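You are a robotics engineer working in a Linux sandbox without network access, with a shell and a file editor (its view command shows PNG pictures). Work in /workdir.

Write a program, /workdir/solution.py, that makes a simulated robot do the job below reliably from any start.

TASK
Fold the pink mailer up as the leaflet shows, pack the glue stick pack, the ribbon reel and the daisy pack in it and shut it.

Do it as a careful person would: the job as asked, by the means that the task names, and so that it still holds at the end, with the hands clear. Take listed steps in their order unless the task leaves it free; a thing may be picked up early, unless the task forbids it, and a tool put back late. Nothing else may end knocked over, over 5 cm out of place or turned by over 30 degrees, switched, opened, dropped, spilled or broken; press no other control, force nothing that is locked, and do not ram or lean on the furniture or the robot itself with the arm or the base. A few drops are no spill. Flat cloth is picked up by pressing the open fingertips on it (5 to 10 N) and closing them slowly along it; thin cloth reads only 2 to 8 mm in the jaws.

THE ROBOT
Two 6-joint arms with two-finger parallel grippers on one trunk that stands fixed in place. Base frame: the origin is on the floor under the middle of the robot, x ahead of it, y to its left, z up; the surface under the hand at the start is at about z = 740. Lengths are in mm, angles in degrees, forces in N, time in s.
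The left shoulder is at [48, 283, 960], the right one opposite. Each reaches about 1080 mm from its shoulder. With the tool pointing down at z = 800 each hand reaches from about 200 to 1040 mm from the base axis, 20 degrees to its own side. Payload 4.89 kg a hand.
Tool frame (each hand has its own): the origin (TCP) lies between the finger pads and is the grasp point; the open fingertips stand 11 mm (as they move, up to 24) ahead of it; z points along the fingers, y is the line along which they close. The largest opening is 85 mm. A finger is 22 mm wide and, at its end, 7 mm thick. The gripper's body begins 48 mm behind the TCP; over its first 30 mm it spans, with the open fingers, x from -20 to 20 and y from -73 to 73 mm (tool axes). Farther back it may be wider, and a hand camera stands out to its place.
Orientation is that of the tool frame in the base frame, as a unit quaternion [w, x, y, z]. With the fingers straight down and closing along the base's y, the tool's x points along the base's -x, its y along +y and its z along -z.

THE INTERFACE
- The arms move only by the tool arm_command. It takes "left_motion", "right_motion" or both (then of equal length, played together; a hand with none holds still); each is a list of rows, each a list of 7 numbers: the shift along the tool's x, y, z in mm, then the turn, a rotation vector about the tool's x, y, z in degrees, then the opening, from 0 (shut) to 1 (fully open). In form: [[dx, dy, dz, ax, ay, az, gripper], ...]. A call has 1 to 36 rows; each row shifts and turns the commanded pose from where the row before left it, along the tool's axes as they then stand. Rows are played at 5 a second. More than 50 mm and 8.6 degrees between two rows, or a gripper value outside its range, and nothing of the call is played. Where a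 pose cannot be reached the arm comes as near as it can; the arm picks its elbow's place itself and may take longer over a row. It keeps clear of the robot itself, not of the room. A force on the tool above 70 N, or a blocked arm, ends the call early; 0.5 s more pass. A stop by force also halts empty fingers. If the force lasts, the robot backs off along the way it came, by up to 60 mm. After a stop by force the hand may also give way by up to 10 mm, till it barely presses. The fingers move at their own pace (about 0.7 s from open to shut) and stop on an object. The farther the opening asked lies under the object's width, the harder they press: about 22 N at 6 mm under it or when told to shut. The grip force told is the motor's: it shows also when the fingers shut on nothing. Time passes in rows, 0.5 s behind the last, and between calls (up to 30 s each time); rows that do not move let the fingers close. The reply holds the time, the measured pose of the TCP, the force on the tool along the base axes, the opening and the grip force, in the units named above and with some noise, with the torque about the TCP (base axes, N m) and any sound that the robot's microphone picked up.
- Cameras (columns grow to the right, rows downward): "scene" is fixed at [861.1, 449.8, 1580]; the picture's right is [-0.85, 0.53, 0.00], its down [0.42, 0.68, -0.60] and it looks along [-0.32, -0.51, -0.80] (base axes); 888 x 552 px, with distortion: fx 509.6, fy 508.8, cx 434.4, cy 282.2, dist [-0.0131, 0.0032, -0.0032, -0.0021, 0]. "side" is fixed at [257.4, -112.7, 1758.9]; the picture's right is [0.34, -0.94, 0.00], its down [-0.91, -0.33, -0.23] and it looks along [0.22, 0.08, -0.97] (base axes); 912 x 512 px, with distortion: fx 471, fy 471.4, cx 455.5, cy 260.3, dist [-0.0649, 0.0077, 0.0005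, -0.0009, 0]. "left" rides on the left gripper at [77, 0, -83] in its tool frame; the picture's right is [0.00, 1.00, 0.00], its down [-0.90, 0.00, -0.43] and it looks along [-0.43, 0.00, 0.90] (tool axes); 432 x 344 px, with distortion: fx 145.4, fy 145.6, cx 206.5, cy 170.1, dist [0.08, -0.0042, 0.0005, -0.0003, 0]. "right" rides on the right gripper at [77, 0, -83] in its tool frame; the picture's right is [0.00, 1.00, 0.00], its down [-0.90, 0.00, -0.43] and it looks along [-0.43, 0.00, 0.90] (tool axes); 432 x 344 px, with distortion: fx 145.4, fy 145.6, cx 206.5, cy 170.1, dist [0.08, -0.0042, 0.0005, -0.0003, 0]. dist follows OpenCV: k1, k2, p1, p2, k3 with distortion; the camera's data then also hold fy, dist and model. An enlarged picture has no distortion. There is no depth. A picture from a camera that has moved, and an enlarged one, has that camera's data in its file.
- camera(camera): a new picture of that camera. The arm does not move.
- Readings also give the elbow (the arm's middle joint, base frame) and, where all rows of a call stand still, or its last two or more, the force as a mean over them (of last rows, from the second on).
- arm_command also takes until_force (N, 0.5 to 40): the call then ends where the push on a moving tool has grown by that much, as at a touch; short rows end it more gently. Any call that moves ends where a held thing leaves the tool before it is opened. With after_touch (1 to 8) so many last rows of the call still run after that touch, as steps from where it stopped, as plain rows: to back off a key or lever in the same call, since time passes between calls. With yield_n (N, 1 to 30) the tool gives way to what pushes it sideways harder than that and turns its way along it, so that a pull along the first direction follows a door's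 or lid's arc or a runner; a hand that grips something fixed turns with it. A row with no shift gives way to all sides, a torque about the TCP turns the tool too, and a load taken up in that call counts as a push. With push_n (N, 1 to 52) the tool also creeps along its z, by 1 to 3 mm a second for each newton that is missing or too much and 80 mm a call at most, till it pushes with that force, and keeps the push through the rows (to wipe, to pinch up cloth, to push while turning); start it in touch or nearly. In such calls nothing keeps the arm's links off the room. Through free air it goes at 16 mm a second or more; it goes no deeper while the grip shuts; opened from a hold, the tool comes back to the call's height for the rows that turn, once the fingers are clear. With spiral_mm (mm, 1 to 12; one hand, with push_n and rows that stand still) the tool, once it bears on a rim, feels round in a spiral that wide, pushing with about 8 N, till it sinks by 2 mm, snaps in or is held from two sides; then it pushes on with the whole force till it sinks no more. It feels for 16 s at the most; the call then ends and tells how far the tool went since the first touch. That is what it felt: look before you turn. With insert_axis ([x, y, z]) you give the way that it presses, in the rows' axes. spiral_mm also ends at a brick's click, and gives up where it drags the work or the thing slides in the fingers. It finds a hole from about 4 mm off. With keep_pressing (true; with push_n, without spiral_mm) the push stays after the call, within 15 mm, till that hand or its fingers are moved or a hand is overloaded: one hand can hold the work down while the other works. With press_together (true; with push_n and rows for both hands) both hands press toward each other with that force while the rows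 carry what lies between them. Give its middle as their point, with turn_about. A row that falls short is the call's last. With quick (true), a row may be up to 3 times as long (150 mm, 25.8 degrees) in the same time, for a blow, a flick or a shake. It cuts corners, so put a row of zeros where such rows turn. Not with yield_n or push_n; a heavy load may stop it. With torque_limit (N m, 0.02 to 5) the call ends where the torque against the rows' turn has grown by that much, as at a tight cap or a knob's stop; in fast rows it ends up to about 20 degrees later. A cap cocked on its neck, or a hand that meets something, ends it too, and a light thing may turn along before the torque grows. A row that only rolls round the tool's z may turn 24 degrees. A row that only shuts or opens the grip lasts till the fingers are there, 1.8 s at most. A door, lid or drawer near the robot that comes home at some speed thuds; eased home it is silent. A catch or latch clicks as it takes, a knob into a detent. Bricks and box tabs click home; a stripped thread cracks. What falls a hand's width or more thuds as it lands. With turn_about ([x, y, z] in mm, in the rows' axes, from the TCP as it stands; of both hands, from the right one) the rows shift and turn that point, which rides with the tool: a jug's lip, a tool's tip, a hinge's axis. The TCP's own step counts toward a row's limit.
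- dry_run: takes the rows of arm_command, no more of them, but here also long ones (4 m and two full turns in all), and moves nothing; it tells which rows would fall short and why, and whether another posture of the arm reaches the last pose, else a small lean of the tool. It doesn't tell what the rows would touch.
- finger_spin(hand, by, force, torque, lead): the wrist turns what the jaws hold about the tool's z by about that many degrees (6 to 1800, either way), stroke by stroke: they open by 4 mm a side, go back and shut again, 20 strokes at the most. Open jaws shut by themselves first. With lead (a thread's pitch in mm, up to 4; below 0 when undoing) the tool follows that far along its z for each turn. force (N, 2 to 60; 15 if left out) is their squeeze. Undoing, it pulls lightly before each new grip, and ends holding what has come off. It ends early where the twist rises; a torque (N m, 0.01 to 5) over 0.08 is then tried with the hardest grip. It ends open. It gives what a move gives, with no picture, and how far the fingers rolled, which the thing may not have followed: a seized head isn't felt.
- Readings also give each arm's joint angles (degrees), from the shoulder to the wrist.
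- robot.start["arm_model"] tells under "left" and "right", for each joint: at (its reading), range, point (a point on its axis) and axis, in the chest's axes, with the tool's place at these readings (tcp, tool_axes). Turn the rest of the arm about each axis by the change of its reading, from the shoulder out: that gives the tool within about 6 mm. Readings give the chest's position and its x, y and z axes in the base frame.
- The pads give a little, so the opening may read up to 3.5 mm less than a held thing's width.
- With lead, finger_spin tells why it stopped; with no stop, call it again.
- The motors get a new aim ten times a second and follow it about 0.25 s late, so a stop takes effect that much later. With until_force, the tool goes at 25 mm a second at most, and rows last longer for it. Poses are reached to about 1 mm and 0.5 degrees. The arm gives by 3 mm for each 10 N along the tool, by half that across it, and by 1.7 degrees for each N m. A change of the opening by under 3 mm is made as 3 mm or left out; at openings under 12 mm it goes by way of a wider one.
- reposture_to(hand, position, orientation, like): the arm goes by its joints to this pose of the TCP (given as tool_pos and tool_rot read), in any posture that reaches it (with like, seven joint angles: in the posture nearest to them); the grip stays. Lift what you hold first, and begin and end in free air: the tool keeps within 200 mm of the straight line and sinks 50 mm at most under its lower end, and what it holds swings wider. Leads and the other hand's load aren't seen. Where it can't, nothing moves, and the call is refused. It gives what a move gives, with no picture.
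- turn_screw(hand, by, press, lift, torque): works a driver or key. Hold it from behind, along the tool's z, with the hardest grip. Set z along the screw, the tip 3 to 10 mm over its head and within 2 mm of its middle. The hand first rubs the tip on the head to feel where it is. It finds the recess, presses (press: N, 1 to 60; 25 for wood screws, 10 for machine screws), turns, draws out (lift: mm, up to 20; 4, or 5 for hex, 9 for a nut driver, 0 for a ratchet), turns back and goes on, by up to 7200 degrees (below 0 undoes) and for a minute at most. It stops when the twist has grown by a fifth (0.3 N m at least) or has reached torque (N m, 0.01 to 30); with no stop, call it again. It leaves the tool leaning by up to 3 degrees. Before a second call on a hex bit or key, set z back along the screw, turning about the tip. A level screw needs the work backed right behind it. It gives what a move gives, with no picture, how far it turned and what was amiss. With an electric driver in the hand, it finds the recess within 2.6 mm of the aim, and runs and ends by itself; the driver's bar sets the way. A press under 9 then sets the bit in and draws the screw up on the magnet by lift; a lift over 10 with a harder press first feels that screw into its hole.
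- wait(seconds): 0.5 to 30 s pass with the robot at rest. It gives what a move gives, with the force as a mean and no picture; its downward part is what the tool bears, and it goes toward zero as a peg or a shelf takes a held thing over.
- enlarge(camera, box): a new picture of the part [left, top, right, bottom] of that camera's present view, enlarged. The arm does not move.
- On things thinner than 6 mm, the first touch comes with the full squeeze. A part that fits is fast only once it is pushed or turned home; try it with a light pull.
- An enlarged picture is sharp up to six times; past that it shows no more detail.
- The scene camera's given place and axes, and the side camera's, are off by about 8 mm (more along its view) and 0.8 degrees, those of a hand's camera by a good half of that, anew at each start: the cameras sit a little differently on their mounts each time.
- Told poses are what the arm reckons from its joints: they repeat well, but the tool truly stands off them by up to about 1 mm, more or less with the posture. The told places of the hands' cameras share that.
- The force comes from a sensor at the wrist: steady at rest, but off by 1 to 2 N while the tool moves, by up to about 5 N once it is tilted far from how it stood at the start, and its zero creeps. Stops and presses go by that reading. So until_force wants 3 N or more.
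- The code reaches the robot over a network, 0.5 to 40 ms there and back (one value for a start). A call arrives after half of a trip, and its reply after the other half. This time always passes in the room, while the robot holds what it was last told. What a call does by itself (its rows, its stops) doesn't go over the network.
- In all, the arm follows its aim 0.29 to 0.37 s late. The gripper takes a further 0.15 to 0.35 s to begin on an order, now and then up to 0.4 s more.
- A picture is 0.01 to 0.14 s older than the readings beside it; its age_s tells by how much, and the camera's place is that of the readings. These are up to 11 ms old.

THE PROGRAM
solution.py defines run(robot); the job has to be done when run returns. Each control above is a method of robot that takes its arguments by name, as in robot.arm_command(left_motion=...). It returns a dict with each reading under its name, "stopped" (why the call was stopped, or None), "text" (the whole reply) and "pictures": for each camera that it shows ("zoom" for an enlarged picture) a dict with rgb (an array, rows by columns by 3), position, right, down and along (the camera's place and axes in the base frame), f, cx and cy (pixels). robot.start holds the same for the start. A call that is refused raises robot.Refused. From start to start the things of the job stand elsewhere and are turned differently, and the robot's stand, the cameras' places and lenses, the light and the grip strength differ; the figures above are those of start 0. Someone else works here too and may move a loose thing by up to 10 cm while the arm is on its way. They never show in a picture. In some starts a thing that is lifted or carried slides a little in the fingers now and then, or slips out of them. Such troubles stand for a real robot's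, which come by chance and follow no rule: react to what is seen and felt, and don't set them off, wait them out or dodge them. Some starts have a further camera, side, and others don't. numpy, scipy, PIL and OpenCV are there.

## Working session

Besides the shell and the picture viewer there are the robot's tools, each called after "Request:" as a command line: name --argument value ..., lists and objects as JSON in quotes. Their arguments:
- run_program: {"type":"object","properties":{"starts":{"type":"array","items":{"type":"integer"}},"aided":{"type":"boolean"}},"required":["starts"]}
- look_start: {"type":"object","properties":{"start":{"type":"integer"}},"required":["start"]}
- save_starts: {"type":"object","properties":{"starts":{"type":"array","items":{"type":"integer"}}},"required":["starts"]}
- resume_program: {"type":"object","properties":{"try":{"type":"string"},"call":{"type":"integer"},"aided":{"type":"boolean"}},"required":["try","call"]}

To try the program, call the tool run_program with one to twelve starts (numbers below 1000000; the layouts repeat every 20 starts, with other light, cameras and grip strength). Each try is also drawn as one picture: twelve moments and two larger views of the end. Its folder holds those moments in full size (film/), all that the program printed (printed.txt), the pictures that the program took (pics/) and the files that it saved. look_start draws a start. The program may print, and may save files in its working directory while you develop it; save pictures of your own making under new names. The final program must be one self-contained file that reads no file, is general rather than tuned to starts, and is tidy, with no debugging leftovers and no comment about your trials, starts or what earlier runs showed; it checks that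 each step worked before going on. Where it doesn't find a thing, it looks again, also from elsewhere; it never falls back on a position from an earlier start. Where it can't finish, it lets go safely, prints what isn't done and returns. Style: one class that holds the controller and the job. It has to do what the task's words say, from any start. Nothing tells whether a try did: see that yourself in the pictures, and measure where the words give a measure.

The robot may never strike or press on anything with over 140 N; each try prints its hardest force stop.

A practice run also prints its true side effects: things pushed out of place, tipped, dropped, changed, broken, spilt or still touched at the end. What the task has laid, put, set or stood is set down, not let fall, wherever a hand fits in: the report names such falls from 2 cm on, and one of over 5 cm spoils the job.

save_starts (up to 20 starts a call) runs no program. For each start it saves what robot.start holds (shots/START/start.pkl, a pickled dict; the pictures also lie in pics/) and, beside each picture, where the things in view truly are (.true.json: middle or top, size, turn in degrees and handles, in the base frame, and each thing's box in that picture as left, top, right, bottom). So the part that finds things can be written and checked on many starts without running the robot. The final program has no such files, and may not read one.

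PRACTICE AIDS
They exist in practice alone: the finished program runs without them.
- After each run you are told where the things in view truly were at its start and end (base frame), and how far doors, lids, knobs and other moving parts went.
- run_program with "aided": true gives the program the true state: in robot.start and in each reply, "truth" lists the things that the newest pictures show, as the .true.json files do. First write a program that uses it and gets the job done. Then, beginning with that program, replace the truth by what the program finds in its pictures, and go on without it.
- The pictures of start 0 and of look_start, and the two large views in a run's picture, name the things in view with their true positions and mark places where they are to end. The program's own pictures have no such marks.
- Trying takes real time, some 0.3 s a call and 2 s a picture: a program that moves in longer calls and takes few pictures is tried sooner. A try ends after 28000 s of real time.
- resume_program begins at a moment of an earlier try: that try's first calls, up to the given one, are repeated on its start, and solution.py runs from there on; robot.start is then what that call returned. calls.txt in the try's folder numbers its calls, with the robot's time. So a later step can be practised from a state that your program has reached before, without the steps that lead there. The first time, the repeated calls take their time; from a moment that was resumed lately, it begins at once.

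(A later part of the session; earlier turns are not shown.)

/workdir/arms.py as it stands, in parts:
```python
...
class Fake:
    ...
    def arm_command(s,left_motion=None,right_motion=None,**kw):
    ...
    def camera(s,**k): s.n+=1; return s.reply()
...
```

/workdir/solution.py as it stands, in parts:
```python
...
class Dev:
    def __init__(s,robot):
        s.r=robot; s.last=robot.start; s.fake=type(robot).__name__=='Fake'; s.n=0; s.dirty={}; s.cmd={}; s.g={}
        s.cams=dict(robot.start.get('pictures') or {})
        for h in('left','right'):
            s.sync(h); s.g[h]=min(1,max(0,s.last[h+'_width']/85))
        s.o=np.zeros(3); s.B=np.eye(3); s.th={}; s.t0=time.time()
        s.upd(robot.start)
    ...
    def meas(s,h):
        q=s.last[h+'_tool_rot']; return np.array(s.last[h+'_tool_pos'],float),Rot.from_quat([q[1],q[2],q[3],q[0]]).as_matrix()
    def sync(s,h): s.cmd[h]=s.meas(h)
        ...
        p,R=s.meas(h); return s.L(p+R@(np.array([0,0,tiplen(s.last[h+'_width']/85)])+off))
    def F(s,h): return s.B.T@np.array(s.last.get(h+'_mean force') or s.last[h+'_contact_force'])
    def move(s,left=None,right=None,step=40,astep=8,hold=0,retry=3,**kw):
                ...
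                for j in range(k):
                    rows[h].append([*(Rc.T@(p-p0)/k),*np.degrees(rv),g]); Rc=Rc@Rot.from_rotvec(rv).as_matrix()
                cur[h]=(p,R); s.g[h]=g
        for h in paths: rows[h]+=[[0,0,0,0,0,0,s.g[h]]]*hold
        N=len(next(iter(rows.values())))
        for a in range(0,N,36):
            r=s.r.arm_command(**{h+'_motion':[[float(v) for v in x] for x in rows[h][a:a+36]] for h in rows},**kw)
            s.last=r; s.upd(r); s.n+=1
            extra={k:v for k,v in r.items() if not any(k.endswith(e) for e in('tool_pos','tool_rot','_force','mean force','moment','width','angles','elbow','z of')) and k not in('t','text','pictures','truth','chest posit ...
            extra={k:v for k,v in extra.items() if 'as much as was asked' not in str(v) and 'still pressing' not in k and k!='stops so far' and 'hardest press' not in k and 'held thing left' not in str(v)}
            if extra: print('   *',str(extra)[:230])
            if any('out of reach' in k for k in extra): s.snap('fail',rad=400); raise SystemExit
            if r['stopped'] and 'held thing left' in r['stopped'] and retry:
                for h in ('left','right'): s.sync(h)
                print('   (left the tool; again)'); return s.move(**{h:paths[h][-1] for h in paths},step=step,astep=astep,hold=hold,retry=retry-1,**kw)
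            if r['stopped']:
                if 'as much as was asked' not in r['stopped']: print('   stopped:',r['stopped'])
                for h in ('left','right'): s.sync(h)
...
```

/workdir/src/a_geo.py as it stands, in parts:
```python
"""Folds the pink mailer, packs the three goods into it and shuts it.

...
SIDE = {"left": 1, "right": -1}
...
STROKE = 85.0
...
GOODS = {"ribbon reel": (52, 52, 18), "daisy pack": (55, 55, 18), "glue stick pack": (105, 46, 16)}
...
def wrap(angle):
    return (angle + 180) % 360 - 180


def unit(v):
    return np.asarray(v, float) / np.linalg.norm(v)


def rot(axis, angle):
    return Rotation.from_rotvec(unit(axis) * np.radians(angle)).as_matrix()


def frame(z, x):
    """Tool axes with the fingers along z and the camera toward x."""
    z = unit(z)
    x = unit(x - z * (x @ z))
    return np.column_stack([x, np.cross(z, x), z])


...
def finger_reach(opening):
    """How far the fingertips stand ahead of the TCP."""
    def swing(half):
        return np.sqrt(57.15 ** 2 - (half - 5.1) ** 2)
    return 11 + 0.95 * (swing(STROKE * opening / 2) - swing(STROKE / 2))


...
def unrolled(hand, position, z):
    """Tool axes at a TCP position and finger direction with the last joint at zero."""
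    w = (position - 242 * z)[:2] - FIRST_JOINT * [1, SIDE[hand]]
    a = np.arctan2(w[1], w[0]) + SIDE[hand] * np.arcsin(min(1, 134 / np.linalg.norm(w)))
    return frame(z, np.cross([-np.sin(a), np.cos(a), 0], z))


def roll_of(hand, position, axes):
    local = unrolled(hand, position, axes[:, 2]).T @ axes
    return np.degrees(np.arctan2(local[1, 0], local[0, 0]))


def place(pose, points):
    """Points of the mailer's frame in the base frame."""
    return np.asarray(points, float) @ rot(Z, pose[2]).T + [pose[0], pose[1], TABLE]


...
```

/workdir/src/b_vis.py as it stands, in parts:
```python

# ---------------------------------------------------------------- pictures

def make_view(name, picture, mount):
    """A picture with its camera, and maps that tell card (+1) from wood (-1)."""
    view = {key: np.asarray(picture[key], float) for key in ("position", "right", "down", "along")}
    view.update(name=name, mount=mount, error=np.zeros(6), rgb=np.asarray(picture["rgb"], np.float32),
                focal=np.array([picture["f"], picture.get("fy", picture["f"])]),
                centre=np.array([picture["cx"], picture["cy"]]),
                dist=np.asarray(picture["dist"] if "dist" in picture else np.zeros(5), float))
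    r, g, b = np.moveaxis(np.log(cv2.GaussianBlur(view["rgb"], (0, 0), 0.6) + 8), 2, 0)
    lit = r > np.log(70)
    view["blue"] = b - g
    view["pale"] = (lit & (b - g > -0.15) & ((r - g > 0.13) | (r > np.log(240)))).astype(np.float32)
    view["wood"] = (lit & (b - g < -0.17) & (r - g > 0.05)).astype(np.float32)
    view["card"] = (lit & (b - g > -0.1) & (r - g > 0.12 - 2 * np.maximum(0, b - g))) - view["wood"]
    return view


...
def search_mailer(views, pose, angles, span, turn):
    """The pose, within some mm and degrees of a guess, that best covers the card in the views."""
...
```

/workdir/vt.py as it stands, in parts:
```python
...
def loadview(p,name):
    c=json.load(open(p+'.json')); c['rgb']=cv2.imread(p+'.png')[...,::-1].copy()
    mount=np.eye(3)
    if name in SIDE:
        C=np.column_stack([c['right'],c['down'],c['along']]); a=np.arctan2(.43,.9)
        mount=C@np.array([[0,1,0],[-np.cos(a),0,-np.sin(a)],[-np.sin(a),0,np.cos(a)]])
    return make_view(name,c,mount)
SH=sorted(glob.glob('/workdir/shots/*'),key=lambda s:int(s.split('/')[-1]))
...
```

```bash
cd /workdir && cp solution.py old_solution_exp.py && python3 - <<'EOF'
s=open('src/a_geo.py').read()
s=s.replace('''def place(pose, points):''','''def steps_between(start, end, step, turn):
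    angle = np.degrees(Rotation.from_matrix(start[1].T @ end[1]).magnitude())
    return int(np.ceil(max(np.linalg.norm(end[0] - start[0]) / step, angle / turn, 1)))


def straight(start, end, count):
    """Waypoints in even steps from one waypoint to another."""
    turn = Rotation.from_matrix(start[1].T @ end[1]).as_rotvec()
    return [(start[0] + (end[0] - start[0]) * t, start[1] @ Rotation.from_rotvec(turn * t).as_matrix(), end[2])
            for t in np.arange(1, count + 1) / count]


def swung(hand, start, end):
    """Waypoints from one waypoint to another that roll the way the last joint allows."""
    first, last = roll_of(hand, *start[:2]), roll_of(hand, *end[:2])
    angle = abs(last - first) + np.degrees(np.arccos(np.clip(start[1][:, 2] @ end[1][:, 2], -1, 1)))
    count = int(np.ceil(max(np.linalg.norm(end[0] - start[0]) / 45, angle / 7.5, 1)))
    path = []
    for t in np.arange(1, count + 1) / count:
        position = start[0] + (end[0] - start[0]) * t
        axes = unrolled(hand, position, unit(start[1][:, 2] * (1 - t) + end[1][:, 2] * t))
        path.append((position, axes @ rot(Z, first + (last - first) * t), end[2]))
    return path


def command_rows(start, path):
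    """The rows of arm_command that lead from one waypoint through others."""
    return [[float(v) for v in (*(a[1].T @ (b[0] - a[0])),
                                *Rotation.from_matrix(a[1].T @ b[1]).as_rotvec(degrees=True), b[2])]
            for a, b in zip([start] + path, path)]


def place(pose, points):''')
open('src/a_geo.py','w').write(s)
EOF
cat > src/d_ctl.py <<'EOF'


class MailerJob:
    """The controller of both arms and the job.

    A waypoint is (TCP position, tool axes, opening) in the base frame.  A step that fails
    raises RuntimeError.
    """

    def __init__(self, robot):
        self.robot = robot
        self.reading = robot.start
        self.aim = {hand: (*self.measured(hand), min(1.0, self.width(hand) / STROKE)) for hand in SIDE}
        self.crept = set()
        self.heard = ""
        self.errors = {name: np.zeros(6) for name in robot.start["pictures"]}
        self.pose = np.array([620.0, 0.0, 0.0])
        self.angles = {}

    # ------------------------------------------------------------ readings

    def take(self, reply):
        self.reading = reply
        self.heard += str(reply.get("heard", ""))
        return reply

    def measured(self, hand):
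        w, *xyz = self.reading[f"{hand}_tool_rot"]
        return np.array(self.reading[f"{hand}_tool_pos"], float), Rotation.from_quat([*xyz, w]).as_matrix()

    def width(self, hand):
        return self.reading[f"{hand}_width"]

    def force(self, hand):
        return np.array(self.reading.get(f"{hand}_mean force", self.reading[f"{hand}_contact_force"]), float)

    def local(self, point):
        """A point of the base frame in the mailer's frame."""
        return (point - place(self.pose, [0, 0, 0])) @ rot(Z, self.pose[2])

    def tip(self, hand, offset=0):
        """Where the fingertips are, in the mailer's frame."""
        position, axes = self.measured(hand)
        return self.local(position + axes @ (finger_reach(self.width(hand) / STROKE) * Z + offset))

    # ------------------------------------------------------------ motion

    def at(self, tip, axes, opening=0.0, offset=0):
        """The waypoint for a place of the fingertips and tool axes in the mailer's frame."""
        axes = rot(Z, self.pose[2]) @ axes
        return place(self.pose, tip) - axes @ (finger_reach(opening) * Z + offset), axes, opening

    def shifted(self, hand, shift=0, back=0, opening=None):
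        """The hand's aim, shifted in the base frame and drawn back along the fingers."""
        position, axes, now = self.aim[hand]
        return position + shift - back * axes[:, 2], axes, now if opening is None else opening

    def parked(self, hand):
        return np.array([450, 410 * SIDE[hand], 1000.0]), frame(-Z, -X), 0.0

    def resync(self, hand):
        self.aim[hand] = (*self.measured(hand), self.aim[hand][2])
        self.crept.discard(hand)

    def move(self, paths, step=40, turn=8, hold=0, **options):
        """Takes hands in straight lines through their waypoints, then holds still for some rows."""
        paths = {hand: path if isinstance(path, list) else [path] for hand, path in paths.items()}
        rows = {hand: [self.aim[hand]] for hand in paths}
        for i in range(max(map(len, paths.values()))):
            legs = {hand: (rows[hand][-1], path[min(i, len(path) - 1)]) for hand, path in paths.items()}
            count = max(steps_between(*leg, step, turn) for leg in legs.values())
            for hand, leg in legs.items():
                rows[hand] += straight(*leg, count)
        hold = max(hold, any(hand in self.crept for hand in paths))
        rows = {hand: path[1:] + path[-1:] * hold for hand, path in rows.items()}
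        done = self.play({hand: path[:36] for hand, path in rows.items()}, options)
        rest = {hand: path[done:] for hand, path in rows.items() if done is not None and path[done:]}
        if rest:
            self.move(rest, 49.5, 8.55, **options)

    def play(self, rows, options):
        """One arm_command.  Gives the number of rows played, or None after a touch that was asked for."""
        motions = {f"{hand}_motion": command_rows(self.aim[hand], path) for hand, path in rows.items()}
        reply = self.take(self.robot.arm_command(**motions, **options))
        count = len(next(iter(rows.values())))
        stopped = reply["stopped"] or next((key for key in reply if "out of reach" in key), None)
        if stopped:
            row = re.search(r"row (\d+)", stopped)
            count = min(count, int(row.group(1))) if row else count
        self.aim.update({hand: path[count - 1] for hand, path in rows.items()})
        if stopped:
            for hand in SIDE:
                self.resync(hand)
            if "held thing left" in stopped:
                return count - 1
            if "until_force" in options and "as much as was asked" in stopped:
                return None
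            raise RuntimeError(stopped)
        for hand in rows:
            if "push_n" in options:
                position, axes = self.measured(hand)
                give = axes @ (self.force(hand) @ axes * [0.22, 0.22, 0.33])
                self.aim[hand] = position - give, axes, self.aim[hand][2]
                self.crept.add(hand)
            elif hand in self.crept and np.linalg.norm(self.force(hand)) < 2.5:
                self.resync(hand)
        return count

    def travel(self, paths, hold=0):
        """Like move, for long ways through free air."""
        routes = {}
        for hand, path in paths.items():
            path = path if isinstance(path, list) else [path]
            routes[hand] = [p for leg in zip([self.aim[hand]] + path, path) for p in swung(hand, *leg)]
        self.move(routes, 49, 8.5, hold)

    def press(self, hand, force, way=-Z, rows=5, **options):
        """Creeps along a direction of the mailer's frame until the hand pushes with this force."""
        axis = self.aim[hand][1].T @ rot(Z, self.pose[2]) @ unit(way)
        self.play({hand: [self.aim[hand]] * (rows + 1)}, dict(options, push_n=force, insert_axis=axis.tolist()))

    def wait(self, seconds):
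        self.take(self.robot.wait(seconds=seconds))

    # ------------------------------------------------------------ looking

    def view(self, name, picture=None):
        picture = picture or self.take(self.robot.camera(camera=name))["pictures"][name]
        mount = self.measured(name)[1] if name in SIDE else np.eye(3)
        return make_view(name, picture, mount, self.errors[name])

    def look(self):
        return [self.view(name) for name in self.errors]
EOF
sed -i 's/^def make_view(name, picture, mount):/def make_view(name, picture, mount, error):/; s/error=np.zeros(6), rgb=/error=error, rgb=/' src/b_vis.py
sed -i 's/return make_view(name,c,mount)/return make_view(name,c,mount,np.zeros(6))/' vt.py
cat > src/z_dev.py <<'EOF'


import sys as _sys, time as _time, json as _json, pickle as _pickle
np.set_printoptions(suppress=True, precision=1, linewidth=200)
_log = open("log.txt", "w")
def log(*a):
    _log.write(" ".join(str(x) for x in a) + "\n"); _log.flush()
_print = print
def print(*a):
    log("PRINT", *a); _print(*a)
_Job = MailerJob
def _ab(n): return "".join(w[0] for w in n.split()).upper()
class MailerJob(_Job):
    def __init__(s, robot):
        s.th = {}; s.n = 0; s.was = {}; s.shots = []; s.first = None
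        _Job.__init__(s, robot); s.upd(robot.start)
    def upd(s, r):
        for t in r.get("truth") or []:
            old = s.th.get(t["name"])
            if old and t["name"] in GOODS and np.linalg.norm(np.subtract(old["centre"], t["centre"])) > 15: log("     ~", t["name"], t["centre"], t.get("tilt"))
            s.th[t["name"]] = t
    def take(s, r):
        s.n += 1; s.upd(r)
        extra = {k: v for k, v in r.items() if not any(k.endswith(e) for e in ("tool_pos", "tool_rot", "_force", "mean force", "moment", "width", "angles", "elbow", "z of"))
                 and k not in ("t", "text", "pictures", "truth", "chest position", "chest axes", "stopped", "stops so far") and "still pressing" not in k and "hardest press" not in k}
        if extra: log("     *", str(extra).replace("; the commanded pose is now the measured one", "")[:200])
        return _Job.take(s, r)
    def view(s, name, picture=None):
        v = _Job.view(s, name, picture)
        s.shots.append(dict(n=s.n, name=name, mount=v["mount"], error=v["error"].copy(), pose=s.pose.copy(), angles=dict(s.angles), truth=dict(s.th), where=s.where()))
        _pickle.dump(s.shots, open("shots.pkl", "wb"))
        return v
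    def where(s):
        f = _sys._getframe(1); o = []
        while f:
            n = f.f_code.co_name
            if n in _Job.__dict__ and n not in ("move", "play", "travel", "press", "take", "view", "look", "run", "__init__"): o.append(f"{n}:{f.f_lineno}")
            f = f.f_back
        return o[0] if o else ""
    def state(s):
        m = s.th.get("pink mailer")
        if not m: return ""
        c = s.local(np.array(m["centre"], float))
        now = {_ab(n[12:]): round(t["now"]) for n, t in s.th.items() if "now" in t}
        o = f" box {c[0]:.0f},{c[1]:.0f},{c[2]:.0f},{wrap(m['yaw'] - s.pose[2]):.0f}d" + (f",t{m['tilt']}" if m.get("tilt") else "")
        o += "".join(f" {k}={v}" for k, v in sorted(now.items()) if abs(v - s.was.get(k, 0)) > 1)
        s.was.update({k: v for k, v in now.items() if abs(v - s.was.get(k, 0)) > 1})
        return o
    def play(s, rows, options):
        try:
            return _Job.play(s, rows, options)
        finally:
            f = lambda v: ",".join(f"{x:.0f}" for x in v); o = f"[{s.n}] {s.where()}"
            for h in rows:
                F = s.force(h) @ rot(Z, s.pose[2]); e = s.measured(h)[0] - s.aim[h][0]
                o += f" |{h[0]} {f(s.tip(h))}" + (f" F{f(F)}" if np.linalg.norm(F) > 3 else "") + (f" e{np.linalg.norm(e):.0f}" if np.linalg.norm(e) > 2 else "") + (f" w{s.width(h):.1f}" if s.width(h) > .5 else "")
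            log(o + s.state())
EOF
cat > src/x_collect.py <<'EOF'


def run(robot):
    j = MailerJob(robot)
    views = [j.view(name, picture) for name, picture in robot.start["pictures"].items()]
    j.pose = search_mailer(views, j.pose, {}, 300, 180)
    mid = place(j.pose, 60 * Y); log(j.pose, mid)
    x = np.clip(mid[0], 540, 760)
    j.travel({h: (np.array([x + 20, 170 * SIDE[h], 1080]), frame(-Z, -X), 1.0) for h in SIDE}, 2); j.look()
    j.travel({h: (np.array([x, 130 * SIDE[h], 1000]), frame(-Z, SIDE[h] * Y), 1.0) for h in SIDE}, 2); j.look()
    j.travel({h: j.parked(h) for h in SIDE}, 2); j.look()
    for name in GOODS:
        c = np.array(j.th[name]["centre"], float); h = "left" if c[1] > 0 else "right"
        c[0] = min(c[0], 860)
        j.travel({h: (np.array([c[0], c[1], 900]), frame(-Z, -X), 1.0)}, 2); j.view(h)
        c = np.array(j.th[name]["centre"], float); c[0] = min(c[0], 860)
        j.travel({h: (np.array([c[0], c[1], 830]), frame(-Z, -X), 1.0)}, 2); j.view(h)
        j.travel({h: [(np.array([c[0], c[1], 900]), frame(-Z, -X), 1.0), j.parked(h)]})
EOF
cat > build.sh <<'EOF'
#!/bin/bash
# build.sh final | dev [extra]
cd /workdir/src
if [ "$1" = final ]; then cat a_geo.py b_vis.py c_goods.py d_ctl.py e_job.py f_run.py > ../solution.py
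else cat a_geo.py b_vis.py $(ls c_goods.py 2>/dev/null) d_ctl.py $(ls e_job.py 2>/dev/null) z_dev.py ${2:-f_run.py} > ../solution.py; fi
cd ..; python3 -m py_compile solution.py && wc -l solution.py
EOF
chmod +x build.sh; ./build.sh dev x_collect.py
```

```text
597 solution.py
```

Request:
run_program --starts '[207,219,210,203,205,212]' --aided true

```text
start 207: the program crashed; ended at 9 s after 3 calls; force stops 0; side effects: none; picture: runs/041_start207/film.png
truly, at the start (base frame, mm): pink mailer middle [736.0, -194.0, 741.0], turned -6.0 degrees; glue stick pack middle [640.0, 143.0, 748.0], turned 139.0 degrees; pink mailer inside top [737.0, -190.0, 743.0], turned -6.0 degrees; ribbon reel middle [617.0, -401.0, 749.0], turned -20.0 degrees; daisy pack middle [757.0, -413.0, 749.0], turned -13.0 degrees; pink mailer left lid wing middle [646.0, -8.0, 741.0], turned to 0.0 degrees (shut 90.0, open 0.0); pink mailer left back ear middle [627.0, -95.0, 741.0], turned to 0.0 degrees (shut 90.0, open 0.0); pink mailer lid middle [756.0, -21.0, 741.0], turned to -0.0 degrees (shut 90.0, open 0.0); pink mailer tuck flap middle [765.0, 61.0, 741.0], turned to -0.0 degrees (shut 90.0, open 0.0); pink mailer back wall middle [746.0, -107.0, 741.0], turned to -0.0 degrees (shut 90.0, open 0.0); pink mailer left outer wall middle [607.0, -180.0, 741.0], turned to -0.0 degrees (shut 90.0, open 0.0); pink mailer left wall top middle [572.0, -176.0, 741.0], turned to -0.0 degrees (shut 90.0, open 0.0); pink mailer left inner wall middle [538.0, -172.0, 741.0], turned to 0.0 degrees (shut 90.0, open 0.0); pink mailer right lid wing middle [865.0, -33.0, 741.0], turned to 0.0 degrees (shut 90.0, open 0.0); pink mailer right back ear middle [865.0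, -121.0, 741.0], turned to 0.0 degrees (shut 90.0, open 0.0); pink mailer left front ear middle [607.0, -267.0, 741.0], turned to -0.0 degrees (shut 90.0, open 0.0)
truly, at the end (base frame, mm): pink mailer middle [736.0, -194.0, 741.0], turned -6.0 degrees; glue stick pack middle [640.0, 143.0, 748.0], turned 139.0 degrees; pink mailer inside top [737.0, -190.0, 743.0], turned -6.0 degrees; ribbon reel middle [617.0, -401.0, 749.0], turned -20.0 degrees; daisy pack middle [757.0, -413.0, 749.0], turned -13.0 degrees; pink mailer back wall middle [746.0, -107.0, 741.0], turned to -0.0 degrees (shut 90.0, open 0.0); pink mailer right outer wall middle [865.0, -209.0, 741.0], turned to -0.0 degrees (shut 90.0, open 0.0); pink mailer tuck flap middle [765.0, 61.0, 741.0], turned to -0.0 degrees (shut 90.0, open 0.0); pink mailer right back ear middle [865.0, -121.0, 741.0], turned to 0.0 degrees (shut 90.0, open 0.0); pink mailer front wall middle [727.0, -281.0, 741.0], turned to 0.0 degrees (shut 90.0, open 0.0); pink mailer right wall top middle [900.0, -212.0, 741.0], turned to 0.0 degrees (shut 90.0, open 0.0); pink mailer right front ear middle [846.0, -294.0, 741.0], turned to -0.0 degrees (shut 90.0, open 0.0); pink mailer lid middle [756.0, -21.0, 741.0], turned to -0.0 degrees (shut 90.0, open 0.0); pink mailer left outer wall middle [607.0, -180.0, 741.0], turned to -0.0 degrees (shut 90.0, open 0.0); pink mailer left back ear middle [627.0, -95.0, 741.0], turned to 0.0 degrees (shut 90.0, open 0.0); pink mailer right lid wing middle [865.0, -33.0, 741.0], turned to 0.0 degrees (shut 90.0, open 0.0)
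truly, parts that move: pink mailer left lid wing turns from 90 (shut) to 0 (open) degrees: 0 at the start, 0 to 0 on the way, 0 at the end; pink mailer left back ear turns from 90 (shut) to 0 (open) degrees: 0 at the start, 0 to 0 on the way, 0 at the end; pink mailer lid turns from 90 (shut) to 0 (open) degrees: -0 at the start, -0 to -0 on the way, -0 at the end; pink mailer tuck flap turns from 90 (shut) to 0 (open) degrees: -0 at the start, -0 to -0 on the way, -0 at the end; pink mailer back wall turns from 90 (shut) to 0 (open) degrees: -0 at the start, -0 to -0 on the way, -0 at the end; pink mailer left outer wall turns from 90 (shut) to 0 (open) degrees: -0 at the start, -0 to -0 on the way, -0 at the end; pink mailer left wall top turns from 90 (shut) to 0 (open) degrees: -0 at the start, -0 to -0 on the way, -0 at the end; pink mailer left inner wall turns from 90 (shut) to 0 (open) degrees: 0 at the start, 0 to 0 on the way, 0 at the end
Traceback (most recent call last):
  File "solution.py", line 588, in run
    j.travel({h: (np.array([x + 20, 170 * SIDE[h], 1080]), frame(-Z, -X), 1.0) for h in SIDE}, 2); j.look()
                                                                                                   ~~~~~~^^
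  File "solution.py", line 522, in look
    return [self.view(name) for name in self.errors]
            ~~~~~~~~~^^^^^^
  File "solution.py", line 551, in view
    v = _Job.view(s, name, picture)
  File "solution.py", line 518, in view
    mount = self.measured(name)[1] if name in SIDE else np.eye(3)
            ~~~~~~~~~~~~~^^^^^^
  File "solution.py", line 417, in measured
    w, *xyz = self.reading[f"{hand}_tool_rot"]
              ~~~~~~~~~~~~^^^^^^^^^^^^^^^^^^^^
KeyError: 'right_tool_rot'

start 219: the program crashed; ended at 8 s after 3 calls; force stops 0; side effects: none; picture: runs/041_start219/film.png
truly, at the start (base frame, mm): pink mailer middle [677.0, 47.0, 741.0], turned -72.0 degrees; glue stick pack middle [687.0, 349.0, 748.0], turned 138.0 degrees; pink mailer inside top [681.0, 48.0, 743.0], turned -72.0 degrees; ribbon reel middle [729.0, -264.0, 749.0], turned 59.0 degrees; daisy pack middle [937.0, -144.0, 749.0], turned 165.0 degrees; pink mailer left inner wall middle [614.0, 236.0, 741.0], turned to 0.0 degrees (shut 90.0, open 0.0); pink mailer left back ear middle [721.0, 188.0, 741.0], turned to 0.0 degrees (shut 90.0, open 0.0); pink mailer left lid wing middle [808.0, 206.0, 741.0], turned to 0.0 degrees (shut 90.0, open 0.0); pink mailer left wall top middle [625.0, 203.0, 741.0], turned to 0.0 degrees (shut 90.0, open 0.0); pink mailer left outer wall middle [636.0, 170.0, 741.0], turned to -0.0 degrees (shut 90.0, open 0.0); pink mailer right front ear middle [632.0, -95.0, 741.0], turned to -0.0 degrees (shut 90.0, open 0.0); pink mailer left front ear middle [557.0, 133.0, 741.0], turned to -0.0 degrees (shut 90.0, open 0.0); pink mailer lid middle [842.0, 102.0, 741.0], turned to -0.0 degrees (shut 90.0, open 0.0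); pink mailer back wall middle [760.0, 74.0, 741.0], turned to -0.0 degrees (shut 90.0, open 0.0); pink mailer right inner wall middle [740.0, -142.0, 741.0], turned to 0.0 degrees (shut 90.0, open 0.0); pink mailer right wall top middle [729.0, -110.0, 741.0], turned to 0.0 degrees (shut 90.0, open 0.0)
truly, at the end (base frame, mm): pink mailer middle [677.0, 47.0, 741.0], turned -72.0 degrees; glue stick pack middle [687.0, 349.0, 748.0], turned 138.0 degrees; pink mailer inside top [681.0, 48.0, 743.0], turned -72.0 degrees; ribbon reel middle [729.0, -264.0, 749.0], turned 59.0 degrees; daisy pack middle [937.0, -144.0, 749.0], turned 165.0 degrees; pink mailer right inner wall middle [740.0, -142.0, 741.0], turned to 0.0 degrees (shut 90.0, open 0.0); pink mailer left back ear middle [721.0, 188.0, 741.0], turned to 0.0 degrees (shut 90.0, open 0.0); pink mailer right wall top middle [729.0, -110.0, 741.0], turned to 0.0 degrees (shut 90.0, open 0.0); pink mailer left lid wing middle [808.0, 206.0, 741.0], turned to 0.0 degrees (shut 90.0, open 0.0); pink mailer back wall middle [760.0, 74.0, 741.0], turned to -0.0 degrees (shut 90.0, open 0.0); pink mailer right outer wall middle [718.0, -77.0, 741.0], turned to -0.0 degrees (shut 90.0, open 0.0); pink mailer lid middle [842.0, 102.0, 741.0], turned to -0.0 degrees (shut 90.0, open 0.0); pink mailer left outer wall middle [636.0, 170.0, 741.0], turned to -0.0 degrees (shut 90.0, open 0.0); pink mailer left wall top middle [625.0, 203.0, 741.0], turned to 0.0 degrees (shut 90.0, open 0.0); pink mailer right back ear middle [797.0, -40.0, 741.0], turned to 0.0 degrees (shut 90.0, open 0.0); pink mailer right front ear middle [632.0, -95.0, 741.0], turned to -0.0 degrees (shut 90.0, open 0.0)
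truly, parts that move: pink mailer left inner wall turns from 90 (shut) to 0 (open) degrees: 0 at the start, 0 to 0 on the way, 0 at the end; pink mailer left back ear turns from 90 (shut) to 0 (open) degrees: 0 at the start, 0 to 0 on the way, 0 at the end; pink mailer left lid wing turns from 90 (shut) to 0 (open) degrees: 0 at the start, 0 to 0 on the way, 0 at the end; pink mailer left wall top turns from 90 (shut) to 0 (open) degrees: 0 at the start, 0 to 0 on the way, 0 at the end; pink mailer left outer wall turns from 90 (shut) to 0 (open) degrees: -0 at the start, -0 to -0 on the way, -0 at the end; pink mailer right front ear turns from 90 (shut) to 0 (open) degrees: -0 at the start, -0 to -0 on the way, -0 at the end; pink mailer left front ear turns from 90 (shut) to 0 (open) degrees: -0 at the start, -0 to -0 on the way, -0 at the end; pink mailer lid turns from 90 (shut) to 0 (open) degrees: -0 at the start, -0 to -0 on the way, -0 at the end
Traceback (most recent call last):
  File "solution.py", line 588, in run
    j.travel({h: (np.array([x + 20, 170 * SIDE[h], 1080]), frame(-Z, -X), 1.0) for h in SIDE}, 2); j.look()
                                                                                                   ~~~~~~^^
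  File "solution.py", line 522, in look
    return [self.view(name) for name in self.errors]
            ~~~~~~~~~^^^^^^
  File "solution.py", line 551, in view
    v = _Job.view(s, name, picture)
  File "solution.py", line 518, in view
    mount = self.measured(name)[1] if name in SIDE else np.eye(3)
            ~~~~~~~~~~~~~^^^^^^
  File "solution.py", line 417, in measured
    w, *xyz = self.reading[f"{hand}_tool_rot"]
              ~~~~~~~~~~~~^^^^^^^^^^^^^^^^^^^^
KeyError: 'right_tool_rot'

start 210: the program crashed; ended at 8 s after 3 calls; force stops 0; side effects: none; picture: runs/041_start210/film.png
truly, at the start (base frame, mm): pink mailer middle [532.0, 94.0, 741.0], turned -79.0 degrees; glue stick pack middle [620.0, 480.0, 748.0], turned 128.0 degrees; pink mailer inside top [536.0, 95.0, 743.0], turned -79.0 degrees; ribbon reel middle [684.0, -134.0, 749.0], turned -86.0 degrees; daisy pack middle [701.0, -304.0, 749.0], turned 23.0 degrees; pink mailer left back ear middle [594.0, 228.0, 741.0], turned to 0.0 degrees (shut 90.0, open 0.0); pink mailer left lid wing middle [683.0, 236.0, 741.0], turned to 0.0 degrees (shut 90.0, open 0.0); pink mailer left inner wall middle [494.0, 290.0, 741.0], turned to 0.0 degrees (shut 90.0, open 0.0); pink mailer left wall top middle [501.0, 256.0, 741.0], turned to 0.0 degrees (shut 90.0, open 0.0); pink mailer right inner wall middle [571.0, -101.0, 741.0], turned to 0.0 degrees (shut 90.0, open 0.0); pink mailer left outer wall middle [507.0, 222.0, 741.0], turned to -0.0 degrees (shut 90.0, open 0.0); pink mailer right wall top middle [564.0, -68.0, 741.0], turned to 0.0 degrees (shut 90.0, open 0.0); pink mailer right outer wall middle [557.0, -33.0, 741.0], turned to -0.0 degrees (shut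 90.0, open 0.0); pink mailer right front ear middle [470.0, -40.0, 741.0], turned to -0.0 degrees (shut 90.0, open 0.0); pink mailer back wall middle [619.0, 111.0, 741.0], turned to -0.0 degrees (shut 90.0, open 0.0); pink mailer right back ear middle [640.0, -7.0, 741.0], turned to 0.0 degrees (shut 90.0, open 0.0)
truly, at the end (base frame, mm): pink mailer middle [532.0, 94.0, 741.0], turned -79.0 degrees; glue stick pack middle [620.0, 480.0, 748.0], turned 128.0 degrees; pink mailer inside top [536.0, 95.0, 743.0], turned -79.0 degrees; ribbon reel middle [684.0, -134.0, 749.0], turned -86.0 degrees; daisy pack middle [701.0, -304.0, 749.0], turned 23.0 degrees; pink mailer back wall middle [619.0, 111.0, 741.0], turned to -0.0 degrees (shut 90.0, open 0.0); pink mailer left back ear middle [594.0, 228.0, 741.0], turned to 0.0 degrees (shut 90.0, open 0.0); pink mailer right inner wall middle [571.0, -101.0, 741.0], turned to 0.0 degrees (shut 90.0, open 0.0); pink mailer left lid wing middle [683.0, 236.0, 741.0], turned to 0.0 degrees (shut 90.0, open 0.0); pink mailer lid middle [703.0, 128.0, 741.0], turned to -0.0 degrees (shut 90.0, open 0.0); pink mailer right wall top middle [564.0, -68.0, 741.0], turned to 0.0 degrees (shut 90.0, open 0.0); pink mailer left outer wall middle [507.0, 222.0, 741.0], turned to -0.0 degrees (shut 90.0, open 0.0); pink mailer left wall top middle [501.0, 256.0, 741.0], turned to 0.0 degrees (shut 90.0, open 0.0); pink mailer right outer wall middle [557.0, -33.0, 741.0], turned to -0.0 degrees (shut 90.0, open 0.0); pink mailer right back ear middle [640.0, -7.0, 741.0], turned to 0.0 degrees (shut 90.0, open 0.0); pink mailer left inner wall middle [494.0, 290.0, 741.0], turned to 0.0 degrees (shut 90.0, open 0.0)
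truly, parts that move: pink mailer left back ear turns from 90 (shut) to 0 (open) degrees: 0 at the start, 0 to 0 on the way, 0 at the end; pink mailer left lid wing turns from 90 (shut) to 0 (open) degrees: 0 at the start, 0 to 0 on the way, 0 at the end; pink mailer left inner wall turns from 90 (shut) to 0 (open) degrees: 0 at the start, 0 to 0 on the way, 0 at the end; pink mailer left wall top turns from 90 (shut) to 0 (open) degrees: 0 at the start, 0 to 0 on the way, 0 at the end; pink mailer right inner wall turns from 90 (shut) to 0 (open) degrees: 0 at the start, 0 to 0 on the way, 0 at the end; pink mailer left outer wall turns from 90 (shut) to 0 (open) degrees: -0 at the start, -0 to -0 on the way, -0 at the end; pink mailer right wall top turns from 90 (shut) to 0 (open) degrees: 0 at the start, 0 to 0 on the way, 0 at the end; pink mailer right outer wall turns from 90 (shut) to 0 (open) degrees: -0 at the start, -0 to -0 on the way, -0 at the end
Traceback (most recent call last):
  File "solution.py", line 588, in run
    j.travel({h: (np.array([x + 20, 170 * SIDE[h], 1080]), frame(-Z, -X), 1.0) for h in SIDE}, 2); j.look()
                                                                                                   ~~~~~~^^
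  File "solution.py", line 522, in look
    return [self.view(name) for name in self.errors]
            ~~~~~~~~~^^^^^^
  File "solution.py", line 551, in view
    v = _Job.view(s, name, picture)
  File "solution.py", line 518, in view
    mount = self.measured(name)[1] if name in SIDE else np.eye(3)
            ~~~~~~~~~~~~~^^^^^^
  File "solution.py", line 417, in measured
    w, *xyz = self.reading[f"{hand}_tool_rot"]
              ~~~~~~~~~~~~^^^^^^^^^^^^^^^^^^^^
KeyError: 'right_tool_rot'

start 203: the program crashed; ended at 9 s after 3 calls; force stops 0; side effects: none; picture: runs/041_start203/film.png
truly, at the start (base frame, mm): pink mailer middle [549.0, -126.0, 741.0], turned -79.0 degrees; glue stick pack middle [639.0, 212.0, 748.0], turned -39.0 degrees; pink mailer inside top [553.0, -125.0, 743.0], turned -79.0 degrees; ribbon reel middle [763.0, -290.0, 749.0], turned 58.0 degrees; daisy pack middle [600.0, -428.0, 749.0], turned -52.0 degrees; pink mailer right inner wall middle [589.0, -321.0, 741.0], turned to 0.0 degrees (shut 90.0, open 0.0); pink mailer left inner wall middle [509.0, 69.0, 741.0], turned to 0.0 degrees (shut 90.0, open 0.0); pink mailer right wall top middle [582.0, -288.0, 741.0], turned to 0.0 degrees (shut 90.0, open 0.0); pink mailer left wall top middle [516.0, 35.0, 741.0], turned to 0.0 degrees (shut 90.0, open 0.0); pink mailer left outer wall middle [523.0, 1.0, 741.0], turned to -0.0 degrees (shut 90.0, open 0.0); pink mailer left back ear middle [610.0, 9.0, 741.0], turned to 0.0 degrees (shut 90.0, open 0.0); pink mailer right outer wall middle [575.0, -254.0, 741.0], turned to -0.0 degrees (shut 90.0, open 0.0); pink mailer right front ear middle [488.0, -261.0, 741.0], turned to -0.0 degrees (shut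 90.0, open 0.0); pink mailer left front ear middle [440.0, -26.0, 741.0], turned to -0.0 degrees (shut 90.0, open 0.0); pink mailer left lid wing middle [698.0, 17.0, 741.0], turned to 0.0 degrees (shut 90.0, open 0.0); pink mailer right back ear middle [658.0, -227.0, 741.0], turned to 0.0 degrees (shut 90.0, open 0.0)
truly, at the end (base frame, mm): pink mailer middle [549.0, -126.0, 741.0], turned -79.0 degrees; glue stick pack middle [639.0, 212.0, 748.0], turned -39.0 degrees; pink mailer inside top [553.0, -125.0, 743.0], turned -79.0 degrees; ribbon reel middle [763.0, -290.0, 749.0], turned 58.0 degrees; daisy pack middle [600.0, -428.0, 749.0], turned -52.0 degrees; pink mailer back wall middle [635.0, -109.0, 741.0], turned to -0.0 degrees (shut 90.0, open 0.0); pink mailer right back ear middle [658.0, -227.0, 741.0], turned to 0.0 degrees (shut 90.0, open 0.0); pink mailer right outer wall middle [575.0, -254.0, 741.0], turned to -0.0 degrees (shut 90.0, open 0.0); pink mailer right lid wing middle [742.0, -200.0, 741.0], turned to 0.0 degrees (shut 90.0, open 0.0); pink mailer lid middle [720.0, -92.0, 741.0], turned to -0.0 degrees (shut 90.0, open 0.0); pink mailer right wall top middle [582.0, -288.0, 741.0], turned to 0.0 degrees (shut 90.0, open 0.0); pink mailer left inner wall middle [509.0, 69.0, 741.0], turned to 0.0 degrees (shut 90.0, open 0.0); pink mailer right inner wall middle [589.0, -321.0, 741.0], turned to 0.0 degrees (shut 90.0, open 0.0); pink mailer left back ear middle [610.0, 9.0, 741.0], turned to 0.0 degrees (shut 90.0, open 0.0); pink mailer front wall middle [463.0, -144.0, 741.0], turned to 0.0 degrees (shut 90.0, open 0.0); pink mailer right front ear middle [488.0, -261.0, 741.0], turned to -0.0 degrees (shut 90.0, open 0.0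)
truly, parts that move: pink mailer right inner wall turns from 90 (shut) to 0 (open) degrees: 0 at the start, 0 to 0 on the way, 0 at the end; pink mailer left inner wall turns from 90 (shut) to 0 (open) degrees: 0 at the start, 0 to 0 on the way, 0 at the end; pink mailer right wall top turns from 90 (shut) to 0 (open) degrees: 0 at the start, 0 to 0 on the way, 0 at the end; pink mailer left wall top turns from 90 (shut) to 0 (open) degrees: 0 at the start, 0 to 0 on the way, 0 at the end; pink mailer left outer wall turns from 90 (shut) to 0 (open) degrees: -0 at the start, -0 to -0 on the way, -0 at the end; pink mailer left back ear turns from 90 (shut) to 0 (open) degrees: 0 at the start, 0 to 0 on the way, 0 at the end; pink mailer right outer wall turns from 90 (shut) to 0 (open) degrees: -0 at the start, -0 to -0 on the way, -0 at the end; pink mailer right front ear turns from 90 (shut) to 0 (open) degrees: -0 at the start, -0 to -0 on the way, -0 at the end
Traceback (most recent call last):
  File "solution.py", line 588, in run
    j.travel({h: (np.array([x + 20, 170 * SIDE[h], 1080]), frame(-Z, -X), 1.0) for h in SIDE}, 2); j.look()
                                                                                                   ~~~~~~^^
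  File "solution.py", line 522, in look
    return [self.view(name) for name in self.errors]
            ~~~~~~~~~^^^^^^
  File "solution.py", line 551, in view
    v = _Job.view(s, name, picture)
  File "solution.py", line 518, in view
    mount = self.measured(name)[1] if name in SIDE else np.eye(3)
            ~~~~~~~~~~~~~^^^^^^
  File "solution.py", line 417, in measured
    w, *xyz = self.reading[f"{hand}_tool_rot"]
              ~~~~~~~~~~~~^^^^^^^^^^^^^^^^^^^^
KeyError: 'right_tool_rot'

start 205: the program crashed; ended at 8 s after 3 calls; force stops 0; side effects: none; picture: runs/041_start205/film.png
truly, at the start (base frame, mm): pink mailer middle [525.0, -74.0, 741.0], turned -25.0 degrees; glue stick pack middle [471.0, 274.0, 748.0], turned 81.0 degrees; pink mailer inside top [527.0, -70.0, 743.0], turned -25.0 degrees; ribbon reel middle [449.0, -244.0, 749.0], turned -103.0 degrees; daisy pack middle [652.0, -322.0, 749.0], turned -125.0 degrees; pink mailer lid middle [598.0, 85.0, 741.0], turned to -0.0 degrees (shut 90.0, open 0.0); pink mailer tuck flap middle [633.0, 160.0, 741.0], turned to -0.0 degrees (shut 90.0, open 0.0); pink mailer back wall middle [562.0, 6.0, 741.0], turned to -0.0 degrees (shut 90.0, open 0.0); pink mailer right lid wing middle [698.0, 39.0, 741.0], turned to 0.0 degrees (shut 90.0, open 0.0); pink mailer left lid wing middle [498.0, 131.0, 741.0], turned to 0.0 degrees (shut 90.0, open 0.0); pink mailer right back ear middle [670.0, -45.0, 741.0], turned to 0.0 degrees (shut 90.0, open 0.0); pink mailer left back ear middle [452.0, 55.0, 741.0], turned to 0.0 degrees (shut 90.0, open 0.0); pink mailer right outer wall middle [643.0, -128.0, 741.0], turned to -0.0 degrees (shut 90.0, open 0.0); pink mailer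 left outer wall middle [407.0, -19.0, 741.0], turned to -0.0 degrees (shut 90.0, open 0.0); pink mailer right wall top middle [675.0, -143.0, 741.0], turned to 0.0 degrees (shut 90.0, open 0.0); pink mailer left wall top middle [375.0, -5.0, 741.0], turned to -0.0 degrees (shut 90.0, open 0.0)
truly, at the end (base frame, mm): pink mailer middle [525.0, -74.0, 741.0], turned -25.0 degrees; glue stick pack middle [471.0, 274.0, 748.0], turned 81.0 degrees; pink mailer inside top [527.0, -70.0, 743.0], turned -25.0 degrees; ribbon reel middle [449.0, -244.0, 749.0], turned -103.0 degrees; daisy pack middle [652.0, -322.0, 749.0], turned -125.0 degrees; pink mailer right front ear middle [598.0, -203.0, 741.0], turned to -0.0 degrees (shut 90.0, open 0.0); pink mailer tuck flap middle [633.0, 160.0, 741.0], turned to -0.0 degrees (shut 90.0, open 0.0); pink mailer left lid wing middle [498.0, 131.0, 741.0], turned to 0.0 degrees (shut 90.0, open 0.0); pink mailer front wall middle [488.0, -153.0, 741.0], turned to 0.0 degrees (shut 90.0, open 0.0); pink mailer right outer wall middle [643.0, -128.0, 741.0], turned to -0.0 degrees (shut 90.0, open 0.0); pink mailer lid middle [598.0, 85.0, 741.0], turned to -0.0 degrees (shut 90.0, open 0.0); pink mailer right wall top middle [675.0, -143.0, 741.0], turned to 0.0 degrees (shut 90.0, open 0.0); pink mailer right inner wall middle [706.0, -157.0, 741.0], turned to 0.0 degrees (shut 90.0, open 0.0); pink mailer left back ear middle [452.0, 55.0, 741.0], turned to 0.0 degrees (shut 90.0, open 0.0); pink mailer right back ear middle [670.0, -45.0, 741.0], turned to 0.0 degrees (shut 90.0, open 0.0); pink mailer back wall middle [562.0, 6.0, 741.0], turned to -0.0 degrees (shut 90.0, open 0.0)
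truly, parts that move: pink mailer lid turns from 90 (shut) to 0 (open) degrees: -0 at the start, -0 to -0 on the way, -0 at the end; pink mailer tuck flap turns from 90 (shut) to 0 (open) degrees: -0 at the start, -0 to -0 on the way, -0 at the end; pink mailer back wall turns from 90 (shut) to 0 (open) degrees: -0 at the start, -0 to -0 on the way, -0 at the end; pink mailer right lid wing turns from 90 (shut) to 0 (open) degrees: 0 at the start, 0 to 0 on the way, 0 at the end; pink mailer left lid wing turns from 90 (shut) to 0 (open) degrees: 0 at the start, 0 to 0 on the way, 0 at the end; pink mailer right back ear turns from 90 (shut) to 0 (open) degrees: 0 at the start, 0 to 0 on the way, 0 at the end; pink mailer left back ear turns from 90 (shut) to 0 (open) degrees: 0 at the start, 0 to 0 on the way, 0 at the end; pink mailer right outer wall turns from 90 (shut) to 0 (open) degrees: -0 at the start, -0 to -0 on the way, -0 at the end
Traceback (most recent call last):
  File "solution.py", line 588, in run
    j.travel({h: (np.array([x + 20, 170 * SIDE[h], 1080]), frame(-Z, -X), 1.0) for h in SIDE}, 2); j.look()
                                                                                                   ~~~~~~^^
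  File "solution.py", line 522, in look
    return [self.view(name) for name in self.errors]
            ~~~~~~~~~^^^^^^
  File "solution.py", line 551, in view
    v = _Job.view(s, name, picture)
  File "solution.py", line 518, in view
    mount = self.measured(name)[1] if name in SIDE else np.eye(3)
            ~~~~~~~~~~~~~^^^^^^
  File "solution.py", line 417, in measured
    w, *xyz = self.reading[f"{hand}_tool_rot"]
              ~~~~~~~~~~~~^^^^^^^^^^^^^^^^^^^^
KeyError: 'right_tool_rot'

start 212: the program crashed; ended at 7 s after 3 calls; force stops 0; side effects: none; picture: runs/041_start212/film.png
truly, at the start (base frame, mm): pink mailer middle [567.0, 130.0, 741.0], turned -68.0 degrees; glue stick pack middle [518.0, 485.0, 748.0], turned 77.0 degrees; pink mailer inside top [571.0, 131.0, 743.0], turned -68.0 degrees; ribbon reel middle [567.0, -223.0, 749.0], turned 177.0 degrees; daisy pack middle [537.0, -337.0, 749.0], turned -92.0 degrees; pink mailer left back ear middle [603.0, 273.0, 741.0], turned to 0.0 degrees (shut 90.0, open 0.0); pink mailer left outer wall middle [518.0, 250.0, 741.0], turned to -0.0 degrees (shut 90.0, open 0.0); pink mailer left wall top middle [505.0, 283.0, 741.0], turned to 0.0 degrees (shut 90.0, open 0.0); pink mailer left lid wing middle [688.0, 297.0, 741.0], turned to 0.0 degrees (shut 90.0, open 0.0); pink mailer left inner wall middle [493.0, 315.0, 741.0], turned to 0.0 degrees (shut 90.0, open 0.0); pink mailer back wall middle [649.0, 163.0, 741.0], turned to -0.0 degrees (shut 90.0, open 0.0); pink mailer left front ear middle [442.0, 209.0, 741.0], turned to -0.0 degrees (shut 90.0, open 0.0); pink mailer lid middle [729.0, 195.0, 741.0], turned to -0.0 degrees (shut 90.0, open 0.0);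 pink mailer front wall middle [485.0, 97.0, 741.0], turned to 0.0 degrees (shut 90.0, open 0.0); pink mailer tuck flap middle [806.0, 226.0, 741.0], turned to -0.0 degrees (shut 90.0, open 0.0); pink mailer right back ear middle [692.0, 51.0, 741.0], turned to 0.0 degrees (shut 90.0, open 0.0)
truly, at the end (base frame, mm): pink mailer middle [567.0, 130.0, 741.0], turned -68.0 degrees; glue stick pack middle [518.0, 485.0, 748.0], turned 77.0 degrees; pink mailer inside top [571.0, 131.0, 743.0], turned -68.0 degrees; ribbon reel middle [567.0, -223.0, 749.0], turned 177.0 degrees; daisy pack middle [537.0, -337.0, 749.0], turned -92.0 degrees; pink mailer back wall middle [649.0, 163.0, 741.0], turned to -0.0 degrees (shut 90.0, open 0.0); pink mailer lid middle [729.0, 195.0, 741.0], turned to -0.0 degrees (shut 90.0, open 0.0); pink mailer left back ear middle [603.0, 273.0, 741.0], turned to 0.0 degrees (shut 90.0, open 0.0); pink mailer right inner wall middle [641.0, -55.0, 741.0], turned to 0.0 degrees (shut 90.0, open 0.0); pink mailer right back ear middle [692.0, 51.0, 741.0], turned to 0.0 degrees (shut 90.0, open 0.0); pink mailer left lid wing middle [688.0, 297.0, 741.0], turned to 0.0 degrees (shut 90.0, open 0.0); pink mailer left outer wall middle [518.0, 250.0, 741.0], turned to -0.0 degrees (shut 90.0, open 0.0); pink mailer right wall top middle [628.0, -23.0, 741.0], turned to 0.0 degrees (shut 90.0, open 0.0); pink mailer right lid wing middle [770.0, 93.0, 741.0], turned to 0.0 degrees (shut 90.0, open 0.0); pink mailer right outer wall middle [615.0, 9.0, 741.0], turned to -0.0 degrees (shut 90.0, open 0.0); pink mailer front wall middle [485.0, 97.0, 741.0], turned to 0.0 degrees (shut 90.0, open 0.0)
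truly, parts that move: pink mailer left back ear turns from 90 (shut) to 0 (open) degrees: 0 at the start, 0 to 0 on the way, 0 at the end; pink mailer left outer wall turns from 90 (shut) to 0 (open) degrees: -0 at the start, -0 to -0 on the way, -0 at the end; pink mailer left wall top turns from 90 (shut) to 0 (open) degrees: 0 at the start, 0 to 0 on the way, 0 at the end; pink mailer left lid wing turns from 90 (shut) to 0 (open) degrees: 0 at the start, 0 to 0 on the way, 0 at the end; pink mailer left inner wall turns from 90 (shut) to 0 (open) degrees: 0 at the start, 0 to 0 on the way, 0 at the end; pink mailer back wall turns from 90 (shut) to 0 (open) degrees: -0 at the start, -0 to -0 on the way, -0 at the end; pink mailer left front ear turns from 90 (shut) to 0 (open) degrees: -0 at the start, -0 to -0 on the way, -0 at the end; pink mailer lid turns from 90 (shut) to 0 (open) degrees: -0 at the start, -0 to -0 on the way, -0 at the end
Traceback (most recent call last):
  File "solution.py", line 588, in run
    j.travel({h: (np.array([x + 20, 170 * SIDE[h], 1080]), frame(-Z, -X), 1.0) for h in SIDE}, 2); j.look()
                                                                                                   ~~~~~~^^
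  File "solution.py", line 522, in look
    return [self.view(name) for name in self.errors]
            ~~~~~~~~~^^^^^^
  File "solution.py", line 551, in view
    v = _Job.view(s, name, picture)
  File "solution.py", line 518, in view
    mount = self.measured(name)[1] if name in SIDE else np.eye(3)
            ~~~~~~~~~~~~~^^^^^^
  File "solution.py", line 417, in measured
    w, *xyz = self.reading[f"{hand}_tool_rot"]
              ~~~~~~~~~~~~^^^^^^^^^^^^^^^^^^^^
KeyError: 'right_tool_rot'
```

```bash
cd /workdir && python3 - <<'EOF'
s=open('src/d_ctl.py').read()
s=s.replace('''picture = picture or self.take(self.robot.camera(camera=name))["pictures"][name]''','''picture = picture or self.robot.camera(camera=name)["pictures"][name]''')
open('src/d_ctl.py','w').write(s)
s=open('src/z_dev.py').read()
s=s.replace('''        v = _Job.view(s, name, picture)
''','''        if picture is None:
            r = s.robot.camera(camera=name); s.n += 1; s.upd(r); picture = r["pictures"][name]
        v = _Job.view(s, name, picture)
''')
open('src/z_dev.py','w').write(s)
EOF
./build.sh dev x_collect.py
```

```text
599 solution.py
```

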